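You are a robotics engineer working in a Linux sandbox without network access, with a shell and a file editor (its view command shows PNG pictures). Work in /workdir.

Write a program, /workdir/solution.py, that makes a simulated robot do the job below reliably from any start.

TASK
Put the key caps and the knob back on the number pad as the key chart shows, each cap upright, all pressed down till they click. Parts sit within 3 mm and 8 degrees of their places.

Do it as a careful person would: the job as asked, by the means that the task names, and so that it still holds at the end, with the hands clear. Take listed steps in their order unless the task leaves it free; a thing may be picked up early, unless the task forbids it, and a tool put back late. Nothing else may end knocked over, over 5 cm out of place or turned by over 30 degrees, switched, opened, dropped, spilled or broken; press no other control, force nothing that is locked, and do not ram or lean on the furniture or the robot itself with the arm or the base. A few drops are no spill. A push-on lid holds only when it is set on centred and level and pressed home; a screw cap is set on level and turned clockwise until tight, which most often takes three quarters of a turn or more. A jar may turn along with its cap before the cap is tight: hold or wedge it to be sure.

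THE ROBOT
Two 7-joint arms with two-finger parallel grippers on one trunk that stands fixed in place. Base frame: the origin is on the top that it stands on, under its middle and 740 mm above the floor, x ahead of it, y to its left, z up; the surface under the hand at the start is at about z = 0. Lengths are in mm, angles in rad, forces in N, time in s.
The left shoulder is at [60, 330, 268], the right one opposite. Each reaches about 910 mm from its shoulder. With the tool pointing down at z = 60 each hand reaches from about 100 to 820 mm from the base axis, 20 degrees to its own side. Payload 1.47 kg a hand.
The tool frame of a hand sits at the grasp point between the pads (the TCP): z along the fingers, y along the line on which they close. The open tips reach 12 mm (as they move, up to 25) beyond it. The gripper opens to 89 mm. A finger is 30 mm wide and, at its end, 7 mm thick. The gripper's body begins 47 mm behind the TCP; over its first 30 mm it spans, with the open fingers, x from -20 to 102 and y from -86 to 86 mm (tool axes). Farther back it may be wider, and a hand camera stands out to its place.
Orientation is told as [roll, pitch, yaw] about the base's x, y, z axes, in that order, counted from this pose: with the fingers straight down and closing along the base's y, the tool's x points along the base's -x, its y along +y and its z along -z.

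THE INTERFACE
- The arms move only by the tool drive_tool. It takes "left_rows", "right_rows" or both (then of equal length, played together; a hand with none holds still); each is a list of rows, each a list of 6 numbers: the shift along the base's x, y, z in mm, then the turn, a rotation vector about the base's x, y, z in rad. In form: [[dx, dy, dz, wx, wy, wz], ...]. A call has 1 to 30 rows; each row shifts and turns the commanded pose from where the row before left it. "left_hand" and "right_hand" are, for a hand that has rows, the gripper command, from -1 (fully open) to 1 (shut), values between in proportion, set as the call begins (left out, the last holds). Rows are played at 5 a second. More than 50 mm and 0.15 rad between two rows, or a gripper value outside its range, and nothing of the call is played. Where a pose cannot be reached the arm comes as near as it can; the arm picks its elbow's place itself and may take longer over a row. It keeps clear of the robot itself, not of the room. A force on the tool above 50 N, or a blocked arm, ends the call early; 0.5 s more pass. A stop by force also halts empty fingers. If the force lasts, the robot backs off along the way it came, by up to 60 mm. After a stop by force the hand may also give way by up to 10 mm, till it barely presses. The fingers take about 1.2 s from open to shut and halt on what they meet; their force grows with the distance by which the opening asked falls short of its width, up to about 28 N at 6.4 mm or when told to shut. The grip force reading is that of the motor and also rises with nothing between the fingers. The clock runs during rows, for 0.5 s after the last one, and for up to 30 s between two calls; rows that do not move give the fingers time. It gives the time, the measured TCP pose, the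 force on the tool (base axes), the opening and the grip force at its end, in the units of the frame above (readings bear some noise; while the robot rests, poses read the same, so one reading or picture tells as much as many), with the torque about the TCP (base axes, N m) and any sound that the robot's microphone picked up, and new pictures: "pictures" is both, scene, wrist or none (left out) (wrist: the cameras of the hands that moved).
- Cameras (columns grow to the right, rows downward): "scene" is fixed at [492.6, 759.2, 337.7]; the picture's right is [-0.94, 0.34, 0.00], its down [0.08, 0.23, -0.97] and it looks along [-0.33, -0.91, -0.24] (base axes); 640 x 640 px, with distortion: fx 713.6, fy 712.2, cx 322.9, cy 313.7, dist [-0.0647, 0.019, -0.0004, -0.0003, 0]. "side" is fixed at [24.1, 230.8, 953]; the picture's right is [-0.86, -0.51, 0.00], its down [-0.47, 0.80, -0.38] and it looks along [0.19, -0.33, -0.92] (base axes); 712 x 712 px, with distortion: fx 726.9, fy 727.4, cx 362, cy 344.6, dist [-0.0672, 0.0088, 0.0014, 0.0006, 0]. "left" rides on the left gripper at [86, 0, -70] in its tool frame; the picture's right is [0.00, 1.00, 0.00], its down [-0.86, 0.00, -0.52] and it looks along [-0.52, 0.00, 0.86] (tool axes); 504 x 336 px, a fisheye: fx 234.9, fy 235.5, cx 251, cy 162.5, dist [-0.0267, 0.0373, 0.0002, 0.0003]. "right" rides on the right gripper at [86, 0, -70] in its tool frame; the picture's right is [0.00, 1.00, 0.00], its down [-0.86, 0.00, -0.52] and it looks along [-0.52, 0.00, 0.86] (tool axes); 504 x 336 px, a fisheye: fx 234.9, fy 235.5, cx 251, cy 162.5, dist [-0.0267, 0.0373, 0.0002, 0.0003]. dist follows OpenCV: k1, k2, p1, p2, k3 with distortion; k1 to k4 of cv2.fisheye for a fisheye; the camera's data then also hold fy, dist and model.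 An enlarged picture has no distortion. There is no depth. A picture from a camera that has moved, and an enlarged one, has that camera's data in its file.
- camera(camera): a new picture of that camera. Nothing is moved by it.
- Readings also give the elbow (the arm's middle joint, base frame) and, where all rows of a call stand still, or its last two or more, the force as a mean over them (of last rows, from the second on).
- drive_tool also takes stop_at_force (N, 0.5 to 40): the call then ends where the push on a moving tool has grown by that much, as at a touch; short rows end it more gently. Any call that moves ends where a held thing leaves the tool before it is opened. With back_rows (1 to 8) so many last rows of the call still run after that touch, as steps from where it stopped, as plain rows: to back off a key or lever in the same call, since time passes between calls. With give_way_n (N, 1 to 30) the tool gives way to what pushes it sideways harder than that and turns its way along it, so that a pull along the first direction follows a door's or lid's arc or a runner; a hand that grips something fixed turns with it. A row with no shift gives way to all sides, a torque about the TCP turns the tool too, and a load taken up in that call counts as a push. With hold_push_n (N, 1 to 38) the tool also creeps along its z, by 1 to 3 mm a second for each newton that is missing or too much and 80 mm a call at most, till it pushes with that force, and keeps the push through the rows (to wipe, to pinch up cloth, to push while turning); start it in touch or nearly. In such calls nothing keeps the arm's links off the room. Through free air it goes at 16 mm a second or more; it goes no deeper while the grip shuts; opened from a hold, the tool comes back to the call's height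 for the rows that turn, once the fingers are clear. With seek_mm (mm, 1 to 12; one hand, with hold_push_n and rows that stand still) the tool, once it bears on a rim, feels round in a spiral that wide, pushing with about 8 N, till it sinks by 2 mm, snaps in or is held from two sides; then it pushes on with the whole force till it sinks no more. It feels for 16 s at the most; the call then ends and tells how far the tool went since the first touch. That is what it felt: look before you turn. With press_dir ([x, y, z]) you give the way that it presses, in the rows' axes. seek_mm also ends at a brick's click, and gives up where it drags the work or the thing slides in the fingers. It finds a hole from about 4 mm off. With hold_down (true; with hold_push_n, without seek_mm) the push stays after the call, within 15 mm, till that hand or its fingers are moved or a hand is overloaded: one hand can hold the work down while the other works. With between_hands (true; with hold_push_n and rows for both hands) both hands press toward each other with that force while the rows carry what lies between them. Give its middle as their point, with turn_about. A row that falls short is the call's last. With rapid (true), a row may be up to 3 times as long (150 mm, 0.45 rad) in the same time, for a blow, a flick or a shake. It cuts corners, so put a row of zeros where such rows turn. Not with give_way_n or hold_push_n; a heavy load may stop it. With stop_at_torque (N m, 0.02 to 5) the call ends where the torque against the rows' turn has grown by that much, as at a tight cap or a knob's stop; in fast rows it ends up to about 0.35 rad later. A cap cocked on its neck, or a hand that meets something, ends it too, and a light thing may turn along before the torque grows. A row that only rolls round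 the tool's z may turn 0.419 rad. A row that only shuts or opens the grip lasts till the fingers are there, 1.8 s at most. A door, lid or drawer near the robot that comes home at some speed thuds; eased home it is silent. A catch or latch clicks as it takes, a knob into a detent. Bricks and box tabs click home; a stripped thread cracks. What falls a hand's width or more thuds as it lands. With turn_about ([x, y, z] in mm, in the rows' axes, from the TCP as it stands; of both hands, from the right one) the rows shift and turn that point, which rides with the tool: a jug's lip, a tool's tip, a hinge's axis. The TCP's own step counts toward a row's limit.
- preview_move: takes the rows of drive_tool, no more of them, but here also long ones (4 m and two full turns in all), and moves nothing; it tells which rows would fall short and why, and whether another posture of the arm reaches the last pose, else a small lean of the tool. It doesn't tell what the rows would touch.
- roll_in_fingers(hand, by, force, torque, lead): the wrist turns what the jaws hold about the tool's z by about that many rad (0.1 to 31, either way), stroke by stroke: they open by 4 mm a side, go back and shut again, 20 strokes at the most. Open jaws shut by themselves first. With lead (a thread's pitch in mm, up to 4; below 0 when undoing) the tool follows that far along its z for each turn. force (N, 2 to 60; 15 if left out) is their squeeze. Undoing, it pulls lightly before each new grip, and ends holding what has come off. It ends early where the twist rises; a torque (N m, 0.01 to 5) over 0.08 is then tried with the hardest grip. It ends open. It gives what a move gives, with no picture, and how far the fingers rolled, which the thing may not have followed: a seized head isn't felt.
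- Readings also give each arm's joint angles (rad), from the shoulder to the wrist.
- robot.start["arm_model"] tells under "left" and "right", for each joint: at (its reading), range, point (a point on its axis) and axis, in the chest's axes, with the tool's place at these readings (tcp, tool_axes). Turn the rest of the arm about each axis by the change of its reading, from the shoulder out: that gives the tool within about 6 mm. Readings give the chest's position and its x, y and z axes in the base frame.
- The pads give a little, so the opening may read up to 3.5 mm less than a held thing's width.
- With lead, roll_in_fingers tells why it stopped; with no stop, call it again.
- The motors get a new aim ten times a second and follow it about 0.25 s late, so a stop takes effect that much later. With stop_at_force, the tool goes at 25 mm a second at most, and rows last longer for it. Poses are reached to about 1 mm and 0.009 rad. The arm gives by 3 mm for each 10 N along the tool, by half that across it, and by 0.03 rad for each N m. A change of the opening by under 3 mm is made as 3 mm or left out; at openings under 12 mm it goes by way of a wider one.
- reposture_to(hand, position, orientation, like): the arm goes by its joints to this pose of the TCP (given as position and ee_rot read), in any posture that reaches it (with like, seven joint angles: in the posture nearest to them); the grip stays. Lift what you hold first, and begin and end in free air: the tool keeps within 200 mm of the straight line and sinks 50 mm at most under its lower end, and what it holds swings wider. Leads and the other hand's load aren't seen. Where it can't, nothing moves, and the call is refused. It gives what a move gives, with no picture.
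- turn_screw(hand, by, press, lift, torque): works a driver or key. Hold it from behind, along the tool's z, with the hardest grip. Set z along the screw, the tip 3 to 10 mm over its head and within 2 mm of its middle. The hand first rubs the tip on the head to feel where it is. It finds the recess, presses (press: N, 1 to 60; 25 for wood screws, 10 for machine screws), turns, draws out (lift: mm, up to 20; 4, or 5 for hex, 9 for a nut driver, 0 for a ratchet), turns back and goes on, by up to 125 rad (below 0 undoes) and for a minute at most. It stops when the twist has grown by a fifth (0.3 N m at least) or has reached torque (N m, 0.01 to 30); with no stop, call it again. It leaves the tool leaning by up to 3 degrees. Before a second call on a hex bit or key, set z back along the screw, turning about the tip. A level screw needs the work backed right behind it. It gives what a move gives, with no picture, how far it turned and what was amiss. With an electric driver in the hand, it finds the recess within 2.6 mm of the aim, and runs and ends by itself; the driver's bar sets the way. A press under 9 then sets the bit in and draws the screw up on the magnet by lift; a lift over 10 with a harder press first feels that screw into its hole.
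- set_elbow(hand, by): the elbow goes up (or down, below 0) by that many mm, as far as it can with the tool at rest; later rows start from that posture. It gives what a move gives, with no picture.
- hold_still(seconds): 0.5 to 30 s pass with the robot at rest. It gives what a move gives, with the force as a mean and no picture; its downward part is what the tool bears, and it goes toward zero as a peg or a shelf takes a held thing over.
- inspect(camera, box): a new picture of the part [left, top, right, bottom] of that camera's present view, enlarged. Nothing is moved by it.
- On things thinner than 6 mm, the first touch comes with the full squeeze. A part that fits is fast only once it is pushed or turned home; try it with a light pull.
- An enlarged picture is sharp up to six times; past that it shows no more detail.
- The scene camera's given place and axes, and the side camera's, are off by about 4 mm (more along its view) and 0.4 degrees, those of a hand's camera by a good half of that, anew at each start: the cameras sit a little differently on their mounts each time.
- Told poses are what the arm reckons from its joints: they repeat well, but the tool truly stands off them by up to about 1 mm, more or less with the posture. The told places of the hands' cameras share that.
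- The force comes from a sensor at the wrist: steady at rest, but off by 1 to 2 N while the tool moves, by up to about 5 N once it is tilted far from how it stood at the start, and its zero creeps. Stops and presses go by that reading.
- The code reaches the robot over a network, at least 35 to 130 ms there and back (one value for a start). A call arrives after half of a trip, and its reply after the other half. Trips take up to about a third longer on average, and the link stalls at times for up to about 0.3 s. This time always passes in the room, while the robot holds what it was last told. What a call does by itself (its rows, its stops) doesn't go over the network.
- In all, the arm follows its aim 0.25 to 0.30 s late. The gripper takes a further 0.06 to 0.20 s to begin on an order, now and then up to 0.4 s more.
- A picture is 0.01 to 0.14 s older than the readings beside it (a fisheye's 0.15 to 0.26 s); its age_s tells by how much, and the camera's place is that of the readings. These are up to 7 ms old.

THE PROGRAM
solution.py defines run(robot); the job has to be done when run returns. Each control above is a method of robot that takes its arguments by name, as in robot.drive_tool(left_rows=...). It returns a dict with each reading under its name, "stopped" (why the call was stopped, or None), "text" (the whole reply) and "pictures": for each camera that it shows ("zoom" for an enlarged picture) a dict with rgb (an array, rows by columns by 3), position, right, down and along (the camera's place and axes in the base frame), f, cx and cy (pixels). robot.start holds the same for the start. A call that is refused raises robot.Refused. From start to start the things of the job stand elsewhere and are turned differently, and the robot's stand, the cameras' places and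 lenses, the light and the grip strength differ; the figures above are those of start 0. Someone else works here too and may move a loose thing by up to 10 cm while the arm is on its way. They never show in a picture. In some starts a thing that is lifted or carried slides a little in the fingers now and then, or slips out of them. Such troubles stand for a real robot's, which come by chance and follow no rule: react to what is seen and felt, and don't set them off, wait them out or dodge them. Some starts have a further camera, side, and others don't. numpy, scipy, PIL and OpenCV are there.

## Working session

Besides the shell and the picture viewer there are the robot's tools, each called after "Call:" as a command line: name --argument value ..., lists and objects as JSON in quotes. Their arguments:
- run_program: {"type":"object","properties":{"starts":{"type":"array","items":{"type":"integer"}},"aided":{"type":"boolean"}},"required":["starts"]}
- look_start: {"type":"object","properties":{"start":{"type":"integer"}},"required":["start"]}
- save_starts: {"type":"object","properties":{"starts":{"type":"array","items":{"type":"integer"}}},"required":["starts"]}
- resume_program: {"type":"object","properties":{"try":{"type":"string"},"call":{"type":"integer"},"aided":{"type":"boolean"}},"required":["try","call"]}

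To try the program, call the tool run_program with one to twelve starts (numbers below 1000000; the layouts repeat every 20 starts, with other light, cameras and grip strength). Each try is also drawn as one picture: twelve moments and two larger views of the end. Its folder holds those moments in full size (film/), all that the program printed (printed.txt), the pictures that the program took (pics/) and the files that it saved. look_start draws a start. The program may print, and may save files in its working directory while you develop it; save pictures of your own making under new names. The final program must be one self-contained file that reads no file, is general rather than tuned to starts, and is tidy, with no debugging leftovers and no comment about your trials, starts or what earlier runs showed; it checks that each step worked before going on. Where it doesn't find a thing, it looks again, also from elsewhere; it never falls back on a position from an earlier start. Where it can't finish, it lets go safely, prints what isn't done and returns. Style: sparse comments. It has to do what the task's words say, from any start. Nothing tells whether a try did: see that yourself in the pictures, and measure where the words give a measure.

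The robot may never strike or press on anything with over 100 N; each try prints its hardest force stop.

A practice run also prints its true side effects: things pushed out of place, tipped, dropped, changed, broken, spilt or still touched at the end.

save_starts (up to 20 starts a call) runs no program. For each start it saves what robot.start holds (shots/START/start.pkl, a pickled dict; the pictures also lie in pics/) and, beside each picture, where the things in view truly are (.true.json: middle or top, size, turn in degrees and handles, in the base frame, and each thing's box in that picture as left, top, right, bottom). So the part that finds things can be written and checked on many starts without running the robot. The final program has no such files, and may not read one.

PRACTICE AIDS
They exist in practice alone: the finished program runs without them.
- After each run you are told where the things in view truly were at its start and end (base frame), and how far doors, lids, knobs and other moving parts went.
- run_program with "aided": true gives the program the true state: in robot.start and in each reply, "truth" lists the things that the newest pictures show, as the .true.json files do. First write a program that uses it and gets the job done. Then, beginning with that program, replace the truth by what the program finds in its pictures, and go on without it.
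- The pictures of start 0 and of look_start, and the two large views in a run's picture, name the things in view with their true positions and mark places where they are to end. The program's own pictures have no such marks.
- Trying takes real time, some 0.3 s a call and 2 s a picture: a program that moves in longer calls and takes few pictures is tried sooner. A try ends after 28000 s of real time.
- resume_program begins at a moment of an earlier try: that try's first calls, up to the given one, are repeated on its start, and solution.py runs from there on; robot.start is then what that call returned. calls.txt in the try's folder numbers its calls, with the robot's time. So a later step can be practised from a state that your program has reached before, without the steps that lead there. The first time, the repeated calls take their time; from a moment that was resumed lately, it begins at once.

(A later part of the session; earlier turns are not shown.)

Call:
run_program --starts '[81,84,85,86,87,88,90,91,93,94,97,98]'

```text
start 81: the program ran to its end; ended at 1077 s after 719 calls; force stops 0; side effects: none; picture: runs/030_start81/film.png
truly, at the start (base frame, mm): number pad middle [302.0, 87.0, 15.0], turned -104.0 degrees; volume knob middle [487.0, -78.0, 9.0], turned 27.0 degrees; key cap middle [349.0, -3.0, 7.0], turned -75.0 degrees; key cap middle [190.0, 51.0, 7.0], turned -57.0 degrees; key cap middle [353.0, 241.0, 7.0], turned 172.0 degrees; key cap middle [350.0, 332.0, 7.0], turned -107.0 degrees; key cap middle [371.0, -51.0, 7.0], turned -166.0 degrees; key cap middle [313.0, -118.0, 7.0], turned -17.0 degrees; key cap middle [358.0, 290.0, 7.0], turned -147.0 degrees; key cap middle [301.0, 190.0, 7.0], turned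 -77.0 degrees; long key cap middle [429.0, -166.0, 7.0], turned -37.0 degrees; key cap middle [212.0, 199.0, 7.0], turned 43.0 degrees; key cap middle [251.0, -17.0, 7.0], turned 1.0 degrees; key cap middle [211.0, 294.0, 7.0], turned 139.0 degrees; key cap middle [374.0, 193.0, 7.0], turned -83.0 degrees; key cap middle [195.0, 94.0, 7.0], turned 164.0 degrees
truly, at the end (base frame, mm): number pad middle [302.0, 87.0, 15.0], turned -104.0 degrees; volume knob middle [347.0, 47.0, 27.0], turned 16.0 degrees; key cap middle [360.0, 102.0, 25.0], turned -103.0 degrees; key cap middle [339.0, 108.0, 25.0], turned -103.0 degrees; key cap middle [334.0, 89.0, 25.0], turned -103.0 degrees; key cap middle [330.0, 71.0, 25.0], turned -103.0 degrees; key cap middle [325.0, 52.0, 25.0], turned -105.0 degrees; key cap middle [320.0, 112.0, 25.0], turned -104.0 degrees; key cap middle [316.0, 94.0, 25.0], turned -104.0 degrees; key cap middle [311.0, 75.0, 25.0], turned -105.0 degrees; long key cap middle [298.0, 59.0, 25.0], turned -103.0 degrees; key cap middle [302.0, 117.0, 25.0], turned -103.0 degrees; key cap middle [297.0, 98.0, 25.0], turned -102.0 degrees; key cap middle [293.0, 80.0, 25.0], turned -105.0 degrees; key cap middle [283.0, 121.0, 25.0], turned -105.0 degrees; key cap middle [279.0, 103.0, 25.0], turned -105.0 degrees
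Setback with 8: it slipped out of the fingers
All parts are seated.

start 84: the program ran to its end; ended at 1097 s after 729 calls; force stops 0; side effects: none; picture: runs/030_start84/film.png
truly, at the start (base frame, mm): number pad middle [272.0, -16.0, 15.0], turned -85.0 degrees; volume knob middle [382.0, -13.0, 9.0], turned -168.0 degrees; key cap middle [380.0, -128.0, 7.0], turned -116.0 degrees; key cap middle [252.0, -111.0, 7.0], turned -39.0 degrees; key cap middle [397.0, 100.0, 7.0], turned -157.0 degrees; key cap middle [358.0, 260.0, 7.0], turned -74.0 degrees; key cap middle [386.0, -203.0, 7.0], turned 169.0 degrees; key cap middle [222.0, -164.0, 7.0], turned 4.0 degrees; key cap middle [198.0, 102.0, 7.0], turned -148.0 degrees; key cap middle [384.0, 51.0, 7.0], turned -97.0 degrees; long key cap middle [396.0, -253.0, 7.0], turned -80.0 degrees; key cap middle [101.0, 144.0, 7.0], turned 49.0 degrees; key cap middle [394.0, -53.0, 7.0], turned 2.0 degrees; key cap middle [154.0, 191.0, 7.0], turned -43.0 degrees; key cap middle [291.0, 72.0, 7.0], turned -95.0 degrees; key cap middle [299.0, 147.0, 7.0], turned -163.0 degrees
truly, at the end (base frame, mm): number pad middle [272.0, -16.0, 15.0], turned -85.0 degrees; volume knob middle [327.0, -40.0, 27.0], turned -20.0 degrees; key cap middle [323.0, 17.0, 25.0], turned -85.0 degrees; key cap middle [301.0, 15.0, 25.0], turned -85.0 degrees; key cap middle [302.0, -3.0, 25.0], turned -85.0 degrees; key cap middle [304.0, -22.0, 25.0], turned -85.0 degrees; key cap middle [306.0, -41.0, 25.0], turned -85.0 degrees; key cap middle [282.0, 14.0, 25.0], turned -88.0 degrees; key cap middle [283.0, -5.0, 25.0], turned -85.0 degrees; key cap middle [285.0, -24.0, 25.0], turned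 -85.0 degrees; long key cap middle [277.0, -44.0, 25.0], turned -86.0 degrees; key cap middle [263.0, 12.0, 25.0], turned -86.0 degrees; key cap middle [264.0, -7.0, 25.0], turned -86.0 degrees; key cap middle [266.0, -26.0, 25.0], turned -85.0 degrees; key cap middle [244.0, 11.0, 25.0], turned -84.0 degrees; key cap middle [245.0, -8.0, 25.0], turned -85.0 degrees
Setback with Esc: it slipped out of the fingers
Setback with -: it slipped out of the fingers
Setback with -: it slipped out of the fingers
All parts are seated.

start 85: the program ran to its end; ended at 1279 s after 807 calls; force stops 0; side effects: none; picture: runs/030_start85/film.png
truly, at the start (base frame, mm): number pad middle [274.0, 91.0, 15.0], turned -110.0 degrees; volume knob middle [387.0, -75.0, 9.0], turned -166.0 degrees; key cap middle [399.0, 56.0, 7.0], turned -128.0 degrees; key cap middle [160.0, 96.0, 7.0], turned -76.0 degrees; key cap middle [394.0, 215.0, 7.0], turned 109.0 degrees; key cap middle [293.0, 233.0, 7.0], turned -81.0 degrees; key cap middle [349.0, -74.0, 7.0], turned -152.0 degrees; key cap middle [163.0, -24.0, 7.0], turned -9.0 degrees; key cap middle [340.0, 247.0, 7.0], turned 170.0 degrees; key cap middle [255.0, 217.0, 7.0], turned -46.0 degrees; long key cap middle [365.0, -127.0, 7.0], turned -71.0 degrees; key cap middle [49.0, 204.0, 7.0], turned 95.0 degrees; key cap middle [233.0, -52.0, 7.0], turned -18.0 degrees; key cap middle [146.0, 227.0, 7.0], turned -18.0 degrees; key cap middle [318.0, 190.0, 7.0], turned 94.0 degrees; key cap middle [153.0, 168.0, 7.0], turned 71.0 degrees
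truly, at the end (base frame, mm): number pad middle [274.0, 92.0, 15.0], turned -110.0 degrees; volume knob middle [314.0, 46.0, 27.0], turned 7.0 degrees; key cap middle [334.0, 100.0, 25.0], turned -111.0 degrees; key cap middle [313.0, 108.0, 25.0], turned -111.0 degrees; key cap middle [307.0, 90.0, 25.0], turned -110.0 degrees; key cap middle [300.0, 72.0, 25.0], turned -110.0 degrees; key cap middle [294.0, 54.0, 25.0], turned -110.0 degrees; key cap middle [296.0, 114.0, 25.0], turned -109.0 degrees; key cap middle [289.0, 96.0, 25.0], turned -111.0 degrees; key cap middle [282.0, 78.0, 25.0], turned -111.0 degrees; long key cap middle [267.0, 64.0, 25.0], turned -110.0 degrees; key cap middle [278.0, 121.0, 25.0], turned -109.0 degrees; key cap middle [271.0, 103.0, 25.0], turned -110.0 degrees; key cap middle [265.0, 85.0, 25.0], turned -110.0 degrees; key cap middle [260.0, 127.0, 25.0], turned -108.0 degrees; key cap middle [253.0, 110.0, 25.0], turned -110.0 degrees
Setback with x: it slipped out of the fingers
Setback with 7: it slipped out of the fingers
Setback with 7: the grip missed
Setback with 7: it slipped out of the fingers
All parts are seated.

start 86: the program ran to its end; ended at 1040 s after 705 calls; force stops 0; side effects: none; picture: runs/030_start86/film.png
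truly, at the start (base frame, mm): number pad middle [302.0, 6.0, 15.0], turned -95.0 degrees; volume knob middle [442.0, -149.0, 9.0], turned -162.0 degrees; key cap middle [431.0, -52.0, 7.0], turned -124.0 degrees; key cap middle [222.0, -114.0, 7.0], turned -110.0 degrees; key cap middle [411.0, 69.0, 7.0], turned 139.0 degrees; key cap middle [457.0, 192.0, 7.0], turned -131.0 degrees; key cap middle [348.0, -203.0, 7.0], turned -20.0 degrees; key cap middle [198.0, -71.0, 7.0], turned -50.0 degrees; key cap middle [244.0, 187.0, 7.0], turned -175.0 degrees; key cap middle [275.0, 96.0, 7.0], turned -74.0 degrees; long key cap middle [336.0, -285.0, 7.0], turned -56.0 degrees; key cap middle [191.0, 228.0, 7.0], turned -21.0 degrees; key cap middle [253.0, -180.0, 7.0], turned 13.0 degrees; key cap middle [383.0, 168.0, 7.0], turned -172.0 degrees; key cap middle [314.0, 147.0, 7.0], turned -112.0 degrees; key cap middle [217.0, 112.0, 7.0], turned 152.0 degrees
truly, at the end (base frame, mm): number pad middle [302.0, 6.0, 15.0], turned -95.0 degrees; volume knob middle [353.0, -27.0, 27.0], turned 62.0 degrees; key cap middle [358.0, 30.0, 25.0], turned -95.0 degrees; key cap middle [336.0, 32.0, 25.0], turned -96.0 degrees; key cap middle [335.0, 13.0, 25.0], turned -95.0 degrees; key cap middle [333.0, -6.0, 25.0], turned -96.0 degrees; key cap middle [331.0, -25.0, 25.0], turned -95.0 degrees; key cap middle [318.0, 34.0, 25.0], turned -96.0 degrees; key cap middle [316.0, 15.0, 25.0], turned -94.0 degrees; key cap middle [314.0, -4.0, 25.0], turned -94.0 degrees; long key cap middle [303.0, -22.0, 25.0], turned -90.0 degrees; key cap middle [299.0, 36.0, 25.0], turned -96.0 degrees; key cap middle [297.0, 17.0, 25.0], turned -98.0 degrees; key cap middle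 [295.0, -2.0, 25.0], turned -95.0 degrees; key cap middle [280.0, 37.0, 25.0], turned -95.0 degrees; key cap middle [278.0, 18.0, 25.0], turned -96.0 degrees
Setback with /: it slipped out of the fingers
All parts are seated.

start 87: the program ran to its end; ended at 1048 s after 742 calls; force stops 0; side effects: none; picture: runs/030_start87/film.png
truly, at the start (base frame, mm): number pad middle [344.0, -20.0, 15.0], turned -79.0 degrees; volume knob middle [436.0, -184.0, 9.0], turned -162.0 degrees; key cap middle [406.0, -113.0, 7.0], turned -98.0 degrees; key cap middle [236.0, -44.0, 7.0], turned -91.0 degrees; key cap middle [457.0, 152.0, 7.0], turned -80.0 degrees; key cap middle [367.0, 246.0, 7.0], turned -97.0 degrees; key cap middle [235.0, -130.0, 7.0], turned 1.0 degrees; key cap middle [140.0, -140.0, 7.0], turned -30.0 degrees; key cap middle [358.0, 140.0, 7.0], turned -177.0 degrees; key cap middle [205.0, 17.0, 7.0], turned -67.0 degrees; long key cap middle [461.0, -234.0, 7.0], turned -101.0 degrees; key cap middle [260.0, 255.0, 7.0], turned -89.0 degrees; key cap middle [194.0, -83.0, 7.0], turned 33.0 degrees; key cap middle [237.0, 210.0, 7.0], turned 131.0 degrees; key cap middle [385.0, 101.0, 7.0], turned -89.0 degrees; key cap middle [318.0, 111.0, 7.0], turned 137.0 degrees
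truly, at the end (base frame, mm): number pad middle [344.0, -19.0, 15.0], turned -79.0 degrees; volume knob middle [402.0, -38.0, 27.0], turned 134.0 degrees; key cap middle [392.0, 19.0, 25.0], turned -79.0 degrees; key cap middle [370.0, 14.0, 25.0], turned -80.0 degrees; key cap middle [374.0, -4.0, 25.0], turned -78.0 degrees; key cap middle [377.0, -23.0, 25.0], turned -79.0 degrees; key cap middle [381.0, -42.0, 25.0], turned -76.0 degrees; key cap middle [352.0, 11.0, 25.0], turned -78.0 degrees; key cap middle [355.0, -8.0, 25.0], turned -77.0 degrees; key cap middle [359.0, -26.0, 25.0], turned -77.0 degrees; long key cap middle [353.0, -47.0, 25.0], turned -78.0 degrees; key cap middle [333.0, 7.0, 25.0], turned -79.0 degrees; key cap middle [336.0, -11.0, 25.0], turned -79.0 degrees; key cap middle [340.0, -30.0, 25.0], turned -78.0 degrees; key cap middle [314.0, 4.0, 25.0], turned -80.0 degrees; key cap middle [318.0, -15.0, 25.0], turned -78.0 degrees
Setback with Num: it slipped out of the fingers
All parts are seated.

start 88: the program ran to its end; ended at 1060 s after 742 calls; force stops 0; side effects: none; picture: runs/030_start88/film.png
truly, at the start (base frame, mm): number pad middle [336.0, 6.0, 15.0], turned -95.0 degrees; volume knob middle [338.0, -119.0, 9.0], turned 88.0 degrees; key cap middle [376.0, -85.0, 7.0], turned 16.0 degrees; key cap middle [262.0, -118.0, 7.0], turned -87.0 degrees; key cap middle [352.0, 140.0, 7.0], turned 149.0 degrees; key cap middle [428.0, 198.0, 7.0], turned -105.0 degrees; key cap middle [409.0, -164.0, 7.0], turned -166.0 degrees; key cap middle [288.0, -228.0, 7.0], turned -19.0 degrees; key cap middle [291.0, 146.0, 7.0], turned 177.0 degrees; key cap middle [220.0, 51.0, 7.0], turned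 -71.0 degrees; long key cap middle [402.0, -279.0, 7.0], turned -36.0 degrees; key cap middle [222.0, 195.0, 7.0], turned -137.0 degrees; key cap middle [311.0, -165.0, 7.0], turned -37.0 degrees; key cap middle [364.0, 225.0, 7.0], turned 122.0 degrees; key cap middle [442.0, 54.0, 7.0], turned -98.0 degrees; key cap middle [327.0, 95.0, 7.0], turned -167.0 degrees
truly, at the end (base frame, mm): number pad middle [336.0, 7.0, 15.0], turned -96.0 degrees; volume knob middle [387.0, -27.0, 27.0], turned 119.0 degrees; key cap middle [392.0, 30.0, 25.0], turned -95.0 degrees; key cap middle [370.0, 32.0, 25.0], turned -95.0 degrees; key cap middle [368.0, 13.0, 25.0], turned -96.0 degrees; key cap middle [366.0, -6.0, 25.0], turned -95.0 degrees; key cap middle [365.0, -25.0, 25.0], turned -97.0 degrees; key cap middle [351.0, 34.0, 25.0], turned -97.0 degrees; key cap middle [349.0, 15.0, 25.0], turned -97.0 degrees; key cap middle [348.0, -4.0, 25.0], turned -96.0 degrees; long key cap middle [336.0, -22.0, 25.0], turned -96.0 degrees; key cap middle [332.0, 36.0, 25.0], turned -95.0 degrees; key cap middle [330.0, 17.0, 25.0], turned -96.0 degrees; key cap middle [329.0, -2.0, 25.0], turned -98.0 degrees; key cap middle [313.0, 38.0, 25.0], turned -96.0 degrees; key cap middle [311.0, 19.0, 25.0], turned -96.0 degrees
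Setback with x: the grip missed
Setback with +: it slipped out of the fingers
Setback with +: it slipped out of the fingers
All parts are seated.

start 90: the program ran to its end; ended at 1168 s after 770 calls; force stops 0; side effects: none; picture: runs/030_start90/film.png
truly, at the start (base frame, mm): number pad middle [225.0, -50.0, 15.0], turned -94.0 degrees; volume knob middle [343.0, -151.0, 9.0], turned 71.0 degrees; key cap middle [293.0, -158.0, 7.0], turned -76.0 degrees; key cap middle [194.0, -155.0, 7.0], turned -81.0 degrees; key cap middle [314.0, 62.0, 7.0], turned 166.0 degrees; key cap middle [314.0, 202.0, 7.0], turned -104.0 degrees; key cap middle [350.0, -220.0, 7.0], turned -171.0 degrees; key cap middle [182.0, -246.0, 7.0], turned -27.0 degrees; key cap middle [373.0, 88.0, 7.0], turned -169.0 degrees; key cap middle [259.0, 73.0, 7.0], turned -67.0 degrees; long key cap middle [207.0, -332.0, 7.0], turned -74.0 degrees; key cap middle [131.0, 89.0, 7.0], turned -92.0 degrees; key cap middle [366.0, -93.0, 7.0], turned -12.0 degrees; key cap middle [215.0, 183.0, 7.0], turned 122.0 degrees; key cap middle [334.0, 7.0, 7.0], turned -174.0 degrees; key cap middle [120.0, -52.0, 7.0], turned -156.0 degrees
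truly, at the end (base frame, mm): number pad middle [226.0, -50.0, 15.0], turned -94.0 degrees; volume knob middle [277.0, -82.0, 27.0], turned -24.0 degrees; key cap middle [281.0, -24.0, 25.0], turned -93.0 degrees; key cap middle [259.0, -23.0, 25.0], turned -94.0 degrees; key cap middle [258.0, -42.0, 25.0], turned -94.0 degrees; key cap middle [256.0, -61.0, 25.0], turned -95.0 degrees; key cap middle [255.0, -80.0, 25.0], turned -95.0 degrees; key cap middle [240.0, -22.0, 25.0], turned -94.0 degrees; key cap middle [239.0, -41.0, 25.0], turned -93.0 degrees; key cap middle [237.0, -60.0, 25.0], turned -95.0 degrees; long key cap middle [227.0, -78.0, 25.0], turned -93.0 degrees; key cap middle [221.0, -21.0, 25.0], turned -94.0 degrees; key cap middle [220.0, -40.0, 25.0], turned -94.0 degrees; key cap middle [218.0, -59.0, 25.0], turned -95.0 degrees; key cap middle [202.0, -19.0, 25.0], turned -94.0 degrees; key cap middle [201.0, -38.0, 25.0], turned -93.0 degrees
Setback with -: the grip missed
Setback with 4: it slipped out of the fingers
Setback with 6: it slipped out of the fingers
All parts are seated.

start 91: the program ran to its end; ended at 1034 s after 710 calls; force stops 0; side effects: none; picture: runs/030_start91/film.png
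truly, at the start (base frame, mm): number pad middle [277.0, -80.0, 15.0], turned -81.0 degrees; volume knob middle [395.0, -136.0, 9.0], turned -142.0 degrees; key cap middle [436.0, -92.0, 7.0], turned -72.0 degrees; key cap middle [186.0, -168.0, 7.0], turned -88.0 degrees; key cap middle [443.0, 108.0, 7.0], turned -171.0 degrees; key cap middle [231.0, 193.0, 7.0], turned -81.0 degrees; key cap middle [396.0, -179.0, 7.0], turned 175.0 degrees; key cap middle [251.0, -215.0, 7.0], turned -31.0 degrees; key cap middle [419.0, -13.0, 7.0], turned -177.0 degrees; key cap middle [351.0, 67.0, 7.0], turned -72.0 degrees; long key cap middle [432.0, -310.0, 7.0], turned -96.0 degrees; key cap middle [222.0, 156.0, 7.0], turned -86.0 degrees; key cap middle [338.0, -229.0, 7.0], turned -8.0 degrees; key cap middle [331.0, 113.0, 7.0], turned -175.0 degrees; key cap middle [365.0, 17.0, 7.0], turned -76.0 degrees; key cap middle [296.0, 7.0, 7.0], turned 164.0 degrees
truly, at the end (base frame, mm): number pad middle [277.0, -79.0, 15.0], turned -81.0 degrees; volume knob middle [334.0, -100.0, 27.0], turned -2.0 degrees; key cap middle [326.0, -43.0, 25.0], turned -81.0 degrees; key cap middle [304.0, -46.0, 25.0], turned -82.0 degrees; key cap middle [307.0, -65.0, 25.0], turned -81.0 degrees; key cap middle [310.0, -84.0, 25.0], turned -82.0 degrees; key cap middle [313.0, -103.0, 25.0], turned -81.0 degrees; key cap middle [285.0, -49.0, 25.0], turned -80.0 degrees; key cap middle [288.0, -68.0, 25.0], turned -82.0 degrees; key cap middle [291.0, -87.0, 25.0], turned -82.0 degrees; long key cap middle [284.0, -107.0, 25.0], turned -82.0 degrees; key cap middle [266.0, -52.0, 25.0], turned -80.0 degrees; key cap middle [269.0, -71.0, 25.0], turned -81.0 degrees; key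 cap middle [272.0, -90.0, 25.0], turned -83.0 degrees; key cap middle [247.0, -55.0, 25.0], turned -83.0 degrees; key cap middle [250.0, -74.0, 25.0], turned -80.0 degrees
Setback with x: it slipped out of the fingers
Setback with 0: the arm fell short
Setback with 0: the arm fell short
Setback with 0: the arm fell short
All parts are seated.

start 93: the program ran to its end; ended at 891 s after 636 calls; force stops 0; side effects: none; picture: runs/030_start93/film.png
truly, at the start (base frame, mm): number pad middle [344.0, -56.0, 15.0], turned -110.0 degrees; volume knob middle [410.0, -191.0, 9.0], turned 82.0 degrees; key cap middle [370.0, -172.0, 7.0], turned -92.0 degrees; key cap middle [171.0, -107.0, 7.0], turned -69.0 degrees; key cap middle [396.0, 99.0, 7.0], turned 139.0 degrees; key cap middle [332.0, 198.0, 7.0], turned -104.0 degrees; key cap middle [322.0, -259.0, 7.0], turned -145.0 degrees; key cap middle [126.0, -162.0, 7.0], turned -38.0 degrees; key cap middle [177.0, 47.0, 7.0], turned -171.0 degrees; key cap middle [342.0, 80.0, 7.0], turned -109.0 degrees; long key cap middle [377.0, -277.0, 7.0], turned -59.0 degrees; key cap middle [246.0, 181.0, 7.0], turned 39.0 degrees; key cap middle [310.0, -218.0, 7.0], turned -14.0 degrees; key cap middle [298.0, 122.0, 7.0], turned -174.0 degrees; key cap middle [345.0, 122.0, 7.0], turned -122.0 degrees; key cap middle [232.0, -33.0, 7.0], turned 156.0 degrees
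truly, at the end (base frame, mm): number pad middle [345.0, -56.0, 15.0], turned -110.0 degrees; volume knob middle [385.0, -101.0, 27.0], turned -69.0 degrees; key cap middle [405.0, -47.0, 25.0], turned -110.0 degrees; key cap middle [384.0, -39.0, 25.0], turned -110.0 degrees; key cap middle [378.0, -57.0, 25.0], turned -109.0 degrees; key cap middle [371.0, -75.0, 25.0], turned -110.0 degrees; key cap middle [365.0, -93.0, 25.0], turned -107.0 degrees; key cap middle [366.0, -33.0, 25.0], turned -110.0 degrees; key cap middle [360.0, -51.0, 25.0], turned -110.0 degrees; key cap middle [353.0, -69.0, 25.0], turned -109.0 degrees; long key cap middle [338.0, -83.0, 25.0], turned -109.0 degrees; key cap middle [348.0, -26.0, 25.0], turned -110.0 degrees; key cap middle [342.0, -44.0, 25.0], turned -108.0 degrees; key cap middle [335.0, -62.0, 25.0], turned -109.0 degrees; key cap middle [330.0, -20.0, 25.0], turned -110.0 degrees; key cap middle [324.0, -38.0, 25.0], turned -109.0 degrees
All parts are seated.

start 94: the program ran to its end; ended at 976 s after 697 calls; force stops 0; side effects: none; picture: runs/030_start94/film.png
truly, at the start (base frame, mm): number pad middle [325.0, -15.0, 15.0], turned -97.0 degrees; volume knob middle [380.0, -176.0, 9.0], turned 85.0 degrees; key cap middle [423.0, -113.0, 7.0], turned -78.0 degrees; key cap middle [203.0, -37.0, 7.0], turned -77.0 degrees; key cap middle [425.0, 170.0, 7.0], turned 142.0 degrees; key cap middle [433.0, 129.0, 7.0], turned -134.0 degrees; key cap middle [339.0, -162.0, 7.0], turned 153.0 degrees; key cap middle [215.0, -180.0, 7.0], turned -22.0 degrees; key cap middle [211.0, 117.0, 7.0], turned -152.0 degrees; key cap middle [328.0, 135.0, 7.0], turned -77.0 degrees;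 long key cap middle [370.0, -287.0, 7.0], turned -79.0 degrees; key cap middle [122.0, 72.0, 7.0], turned 162.0 degrees; key cap middle [338.0, -117.0, 7.0], turned 5.0 degrees; key cap middle [333.0, 227.0, 7.0], turned -164.0 degrees; key cap middle [378.0, 133.0, 7.0], turned -102.0 degrees; key cap middle [341.0, 97.0, 7.0], turned 156.0 degrees
truly, at the end (base frame, mm): number pad middle [325.0, -15.0, 15.0], turned -97.0 degrees; volume knob middle [374.0, -50.0, 27.0], turned -13.0 degrees; key cap middle [382.0, 7.0, 25.0], turned -97.0 degrees; key cap middle [360.0, 10.0, 25.0], turned -97.0 degrees; key cap middle [357.0, -9.0, 25.0], turned -97.0 degrees; key cap middle [355.0, -28.0, 25.0], turned -97.0 degrees; key cap middle [353.0, -47.0, 25.0], turned -97.0 degrees; key cap middle [341.0, 12.0, 25.0], turned -97.0 degrees; key cap middle [338.0, -7.0, 25.0], turned -97.0 degrees; key cap middle [336.0, -26.0, 25.0], turned -96.0 degrees; long key cap middle [324.0, -43.0, 25.0], turned -99.0 degrees; key cap middle [322.0, 15.0, 25.0], turned -97.0 degrees; key cap middle [320.0, -4.0, 25.0], turned -98.0 degrees; key cap middle [317.0, -23.0, 25.0], turned -97.0 degrees; key cap middle [303.0, 17.0, 25.0], turned -100.0 degrees; key cap middle [301.0, -2.0, 25.0], turned -97.0 degrees
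Setback with 4: it slipped out of the fingers
Setback with Del: it slipped out of the fingers
All parts are seated.

start 97: the program ran to its end; ended at 938 s after 676 calls; force stops 0; side effects: none; picture: runs/030_start97/film.png
truly, at the start (base frame, mm): number pad middle [293.0, -4.0, 15.0], turned -115.0 degrees; volume knob middle [401.0, -143.0, 9.0], turned 78.0 degrees; key cap middle [430.0, 8.0, 7.0], turned -51.0 degrees; key cap middle [146.0, -43.0, 7.0], turned -66.0 degrees; key cap middle [427.0, 121.0, 7.0], turned 155.0 degrees; key cap middle [247.0, 215.0, 7.0], turned -97.0 degrees; key cap middle [422.0, -89.0, 7.0], turned -151.0 degrees; key cap middle [345.0, -127.0, 7.0], turned 23.0 degrees; key cap middle [365.0, 113.0, 7.0], turned 171.0 degrees; key cap middle [293.0, 105.0, 7.0], turned -59.0 degrees; long key cap middle [370.0, -232.0, 7.0], turned -91.0 degrees; key cap middle [157.0, 201.0, 7.0], turned -100.0 degrees; key cap middle [415.0, -51.0, 7.0], turned 5.0 degrees; key cap middle [384.0, 167.0, 7.0], turned 176.0 degrees; key cap middle [422.0, 71.0, 7.0], turned -58.0 degrees; key cap middle [177.0, 52.0, 7.0], turned -156.0 degrees
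truly, at the end (base frame, mm): number pad middle [293.0, -4.0, 15.0], turned -115.0 degrees; volume knob middle [329.0, -52.0, 27.0], turned -81.0 degrees; key cap middle [353.0, 0.0, 25.0], turned -115.0 degrees; key cap middle [333.0, 9.0, 25.0], turned -115.0 degrees; key cap middle [325.0, -8.0, 25.0], turned -115.0 degrees; key cap middle [317.0, -26.0, 25.0], turned -116.0 degrees; key cap middle [309.0, -43.0, 25.0], turned -114.0 degrees; key cap middle [316.0, 17.0, 25.0], turned -115.0 degrees; key cap middle [308.0, 0.0, 25.0], turned -114.0 degrees; key cap middle [300.0, -18.0, 25.0], turned -115.0 degrees; long key cap middle [283.0, -31.0, 25.0], turned -115.0 degrees; key cap middle [299.0, 25.0, 25.0], turned -115.0 degrees; key cap middle [291.0, 8.0, 25.0], turned -114.0 degrees; key cap middle [283.0, -10.0, 25.0], turned -114.0 degrees; key cap middle [281.0, 33.0, 25.0], turned -115.0 degrees; key cap middle [273.0, 16.0, 25.0], turned -115.0 degrees
Setback with 1: the grip missed
All parts are seated.

start 98: the program ran to its end; ended at 944 s after 683 calls; force stops 0; side effects: none; picture: runs/030_start98/film.png
truly, at the start (base frame, mm): number pad middle [323.0, -114.0, 15.0], turned -74.0 degrees; volume knob middle [339.0, -295.0, 9.0], turned 73.0 degrees; key cap middle [426.0, -208.0, 7.0], turned -86.0 degrees; key cap middle [178.0, -168.0, 7.0], turned -77.0 degrees; key cap middle [353.0, 45.0, 7.0], turned 166.0 degrees; key cap middle [398.0, 35.0, 7.0], turned -130.0 degrees; key cap middle [437.0, -260.0, 7.0], turned 138.0 degrees; key cap middle [250.0, -317.0, 7.0], turned -16.0 degrees; key cap middle [355.0, -4.0, 7.0], turned -150.0 degrees; key cap middle [192.0, -23.0, 7.0], turned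 -47.0 degrees; long key cap middle [398.0, -371.0, 7.0], turned -76.0 degrees; key cap middle [114.0, -44.0, 7.0], turned -136.0 degrees; key cap middle [394.0, -301.0, 7.0], turned -2.0 degrees; key cap middle [382.0, 96.0, 7.0], turned 127.0 degrees; key cap middle [436.0, -27.0, 7.0], turned 112.0 degrees; key cap middle [236.0, -14.0, 7.0], turned 163.0 degrees
truly, at the end (base frame, mm): number pad middle [323.0, -113.0, 15.0], turned -74.0 degrees; volume knob middle [383.0, -126.0, 27.0], turned -141.0 degrees; key cap middle [367.0, -71.0, 25.0], turned -73.0 degrees; key cap middle [345.0, -77.0, 25.0], turned -73.0 degrees; key cap middle [351.0, -95.0, 25.0], turned -73.0 degrees; key cap middle [356.0, -114.0, 25.0], turned -74.0 degrees; key cap middle [362.0, -132.0, 25.0], turned -74.0 degrees; key cap middle [327.0, -83.0, 25.0], turned -74.0 degrees; key cap middle [333.0, -101.0, 25.0], turned -73.0 degrees; key cap middle [338.0, -119.0, 25.0], turned -72.0 degrees; long key cap middle [334.0, -140.0, 25.0], turned -73.0 degrees; key cap middle [309.0, -88.0, 25.0], turned -76.0 degrees; key cap middle [314.0, -106.0, 25.0], turned -75.0 degrees; key cap middle [320.0, -124.0, 25.0], turned -74.0 degrees; key cap middle [291.0, -93.0, 25.0], turned -72.0 degrees; key cap middle [296.0, -112.0, 25.0], turned -74.0 degrees
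Setback with /: the grip missed
All parts are seated.
```

```bash
cd /workdir && RUN=030 PADS='{"81":[302,87,-104],"84":[272,-16,-85],"85":[274,92,-110],"86":[302,6,-95],"87":[344,-19,-79],"88":[336,7,-96],"90":[226,-50,-94],"91":[277,-79,-81],"93":[345,-56,-110],"94":[325,-15,-97],"97":[293,-4,-115],"98":[323,-113,-74]}' python3 - < tmp/endview.py | cut -c1-170
cat runs/030_start*/printed.txt | sed -E 's/Setback with [^:]+: //' | sort | uniq -c; echo "tries with slips: $(grep -l slipped runs/030_start*/printed.txt | wc -l)"
cmp solution.py runs/030_start81/solution.py && echo "final file is the tried one"; awk 'length>120' solution.py | wc -l; grep -n -E "[^.]log\(|open\(|#D$|truth|print\(" solution.py | cut -c1-130
```

```text
81 right legends 18 min score 0.96 max off 0.1 mm max turn 2.1 deg  unlisted: [('3', 0.0, 0.8), ('Del', 0.0, 0.1), ('Enter', 0.1, 0.0), ('0', 0.0, 0.5)]
84 right legends 18 min score 0.94 max off 0.1 mm max turn 3.3 deg  unlisted: [('3', 0.0, 1.2), ('Del', 0.0, 1.1), ('Enter', 0.0, 0.5), ('0', 0.0, 0.1)]
85 right legends 18 min score 0.87 max off 0.1 mm max turn 1.7 deg  unlisted: [('3', 0.0, 0.8), ('Del', 0.0, 0.4), ('Enter', 0.0, 0.6), ('0', 0.0, 0.9)]
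86 right legends 18 min score 0.96 max off 0.0 mm max turn 4.8 deg  unlisted: [('3', 0.0, 0.2), ('Del', 0.0, 0.2), ('Enter', 0.0, 1.0), ('0', 0.0, 0.3)]
87 right legends 18 min score 0.95 max off 0.1 mm max turn 3.3 deg  unlisted: [('3', 0.0, 0.3), ('Del', 0.0, 2.0), ('Enter', 0.0, 0.2), ('0', 0.0, 0.5)]
88 right legends 18 min score 0.97 max off 0.0 mm max turn 2.4 deg  unlisted: [('3', 0.0, 0.0), ('Del', 0.0, 1.1), ('Enter', 0.0, 1.0), ('0', 0.0, 0.1)]
90 right legends 18 min score 0.96 max off 0.0 mm max turn 1.8 deg  unlisted: [('3', 0.0, 0.6), ('Del', 0.0, 0.1), ('Enter', 0.0, 1.8), ('0', 0.0, 0.4)]
91 right legends 18 min score 0.88 max off 0.1 mm max turn 2.2 deg  unlisted: [('3', 0.0, 0.6), ('Del', 0.0, 1.5), ('Enter', 0.1, 0.5), ('0', 0.0, 0.3)]
93 right legends 18 min score 0.98 max off 0.0 mm max turn 2.8 deg  unlisted: [('3', 0.0, 0.9), ('Del', 0.0, 1.0), ('Enter', 0.0, 2.3), ('0', 0.0, 0.5)]
94 right legends 18 min score 0.96 max off 0.0 mm max turn 2.6 deg  unlisted: [('3', 0.0, 0.2), ('Del', 0.0, 0.4), ('Enter', 0.0, 1.5), ('0', 0.0, 0.5)]
97 right legends 18 min score 0.98 max off 0.0 mm max turn 4.1 deg  unlisted: [('3', 0.0, 0.0), ('Del', 0.0, 0.1), ('Enter', 0.0, 4.1), ('0', 0.0, 0.4)]
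98 right legends 18 min score 0.94 max off 0.0 mm max turn 3.0 deg  unlisted: [('3', 0.0, 0.5), ('Del', 0.0, 1.2), ('Enter', 0.0, 0.7), ('0', 0.0, 1.1)]
     12 All parts are seated.
     16 it slipped out of the fingers
      3 the arm fell short
      5 the grip missed
tries with slips: 9
final file is the tried one
0
1551:                print(f'Setback with {name}: {trouble}')
1598:        print('Stopped:', trouble)
1603:    print('Not seated: ' + ', '.join(left) if left else 'All parts are seated.')
```

View /workdir/tmp/end_030.png

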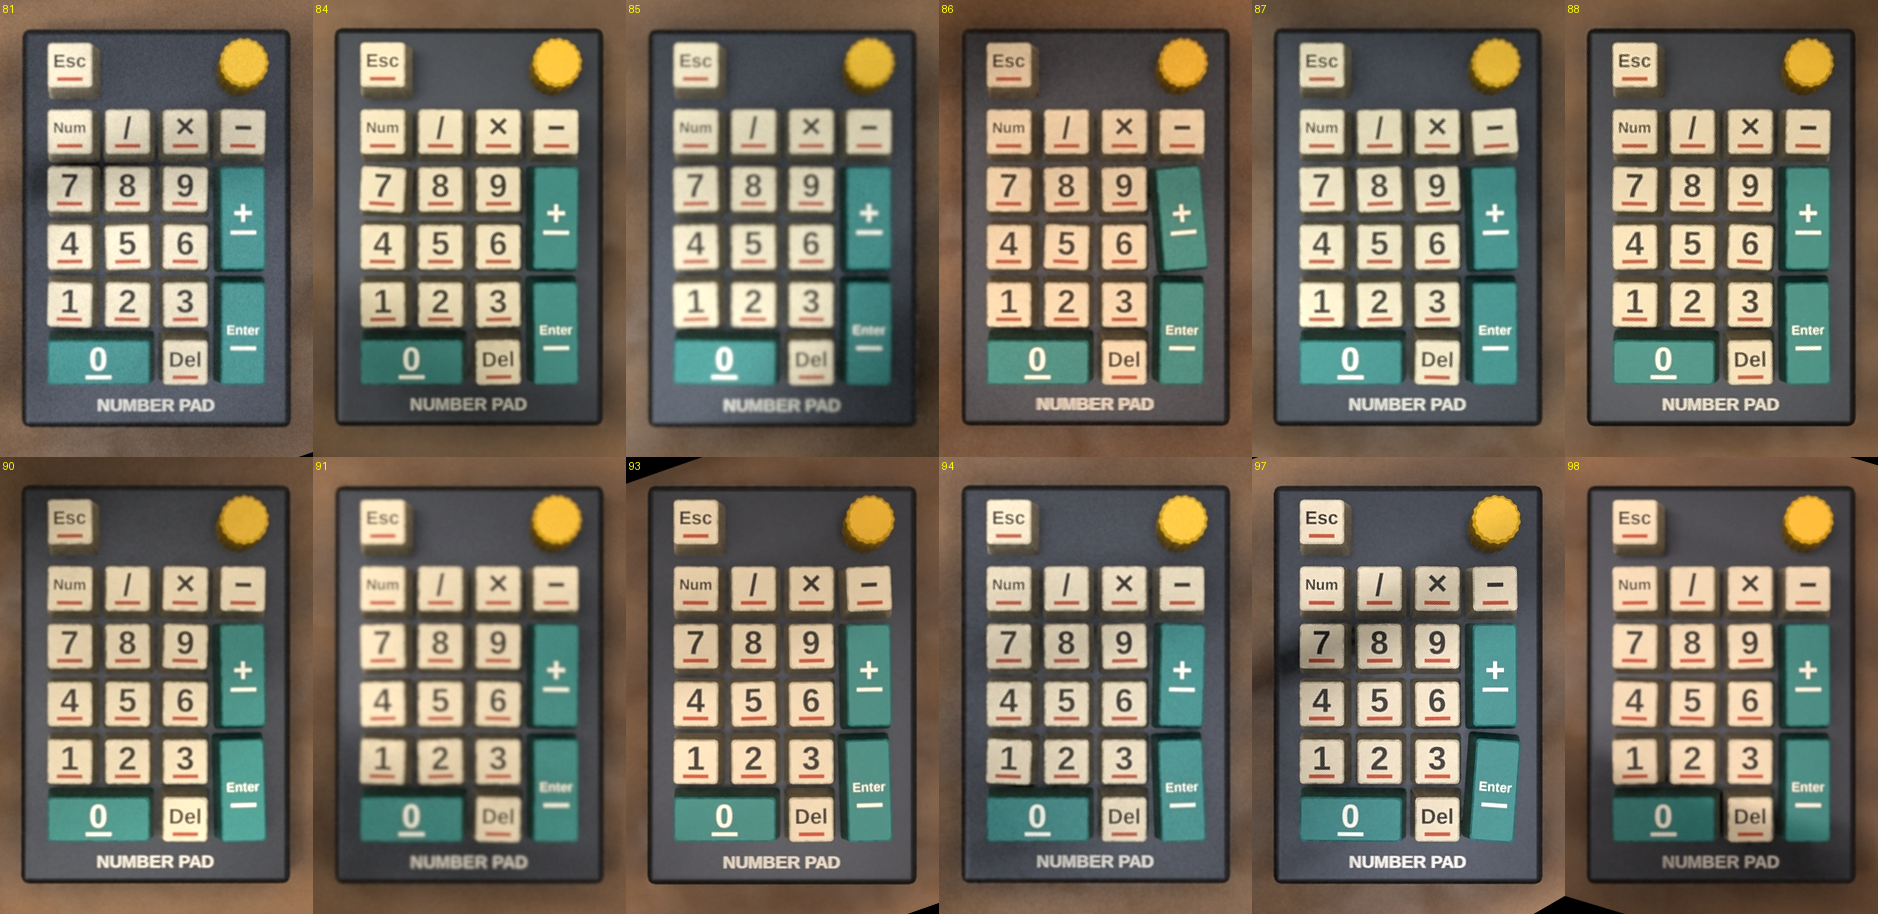

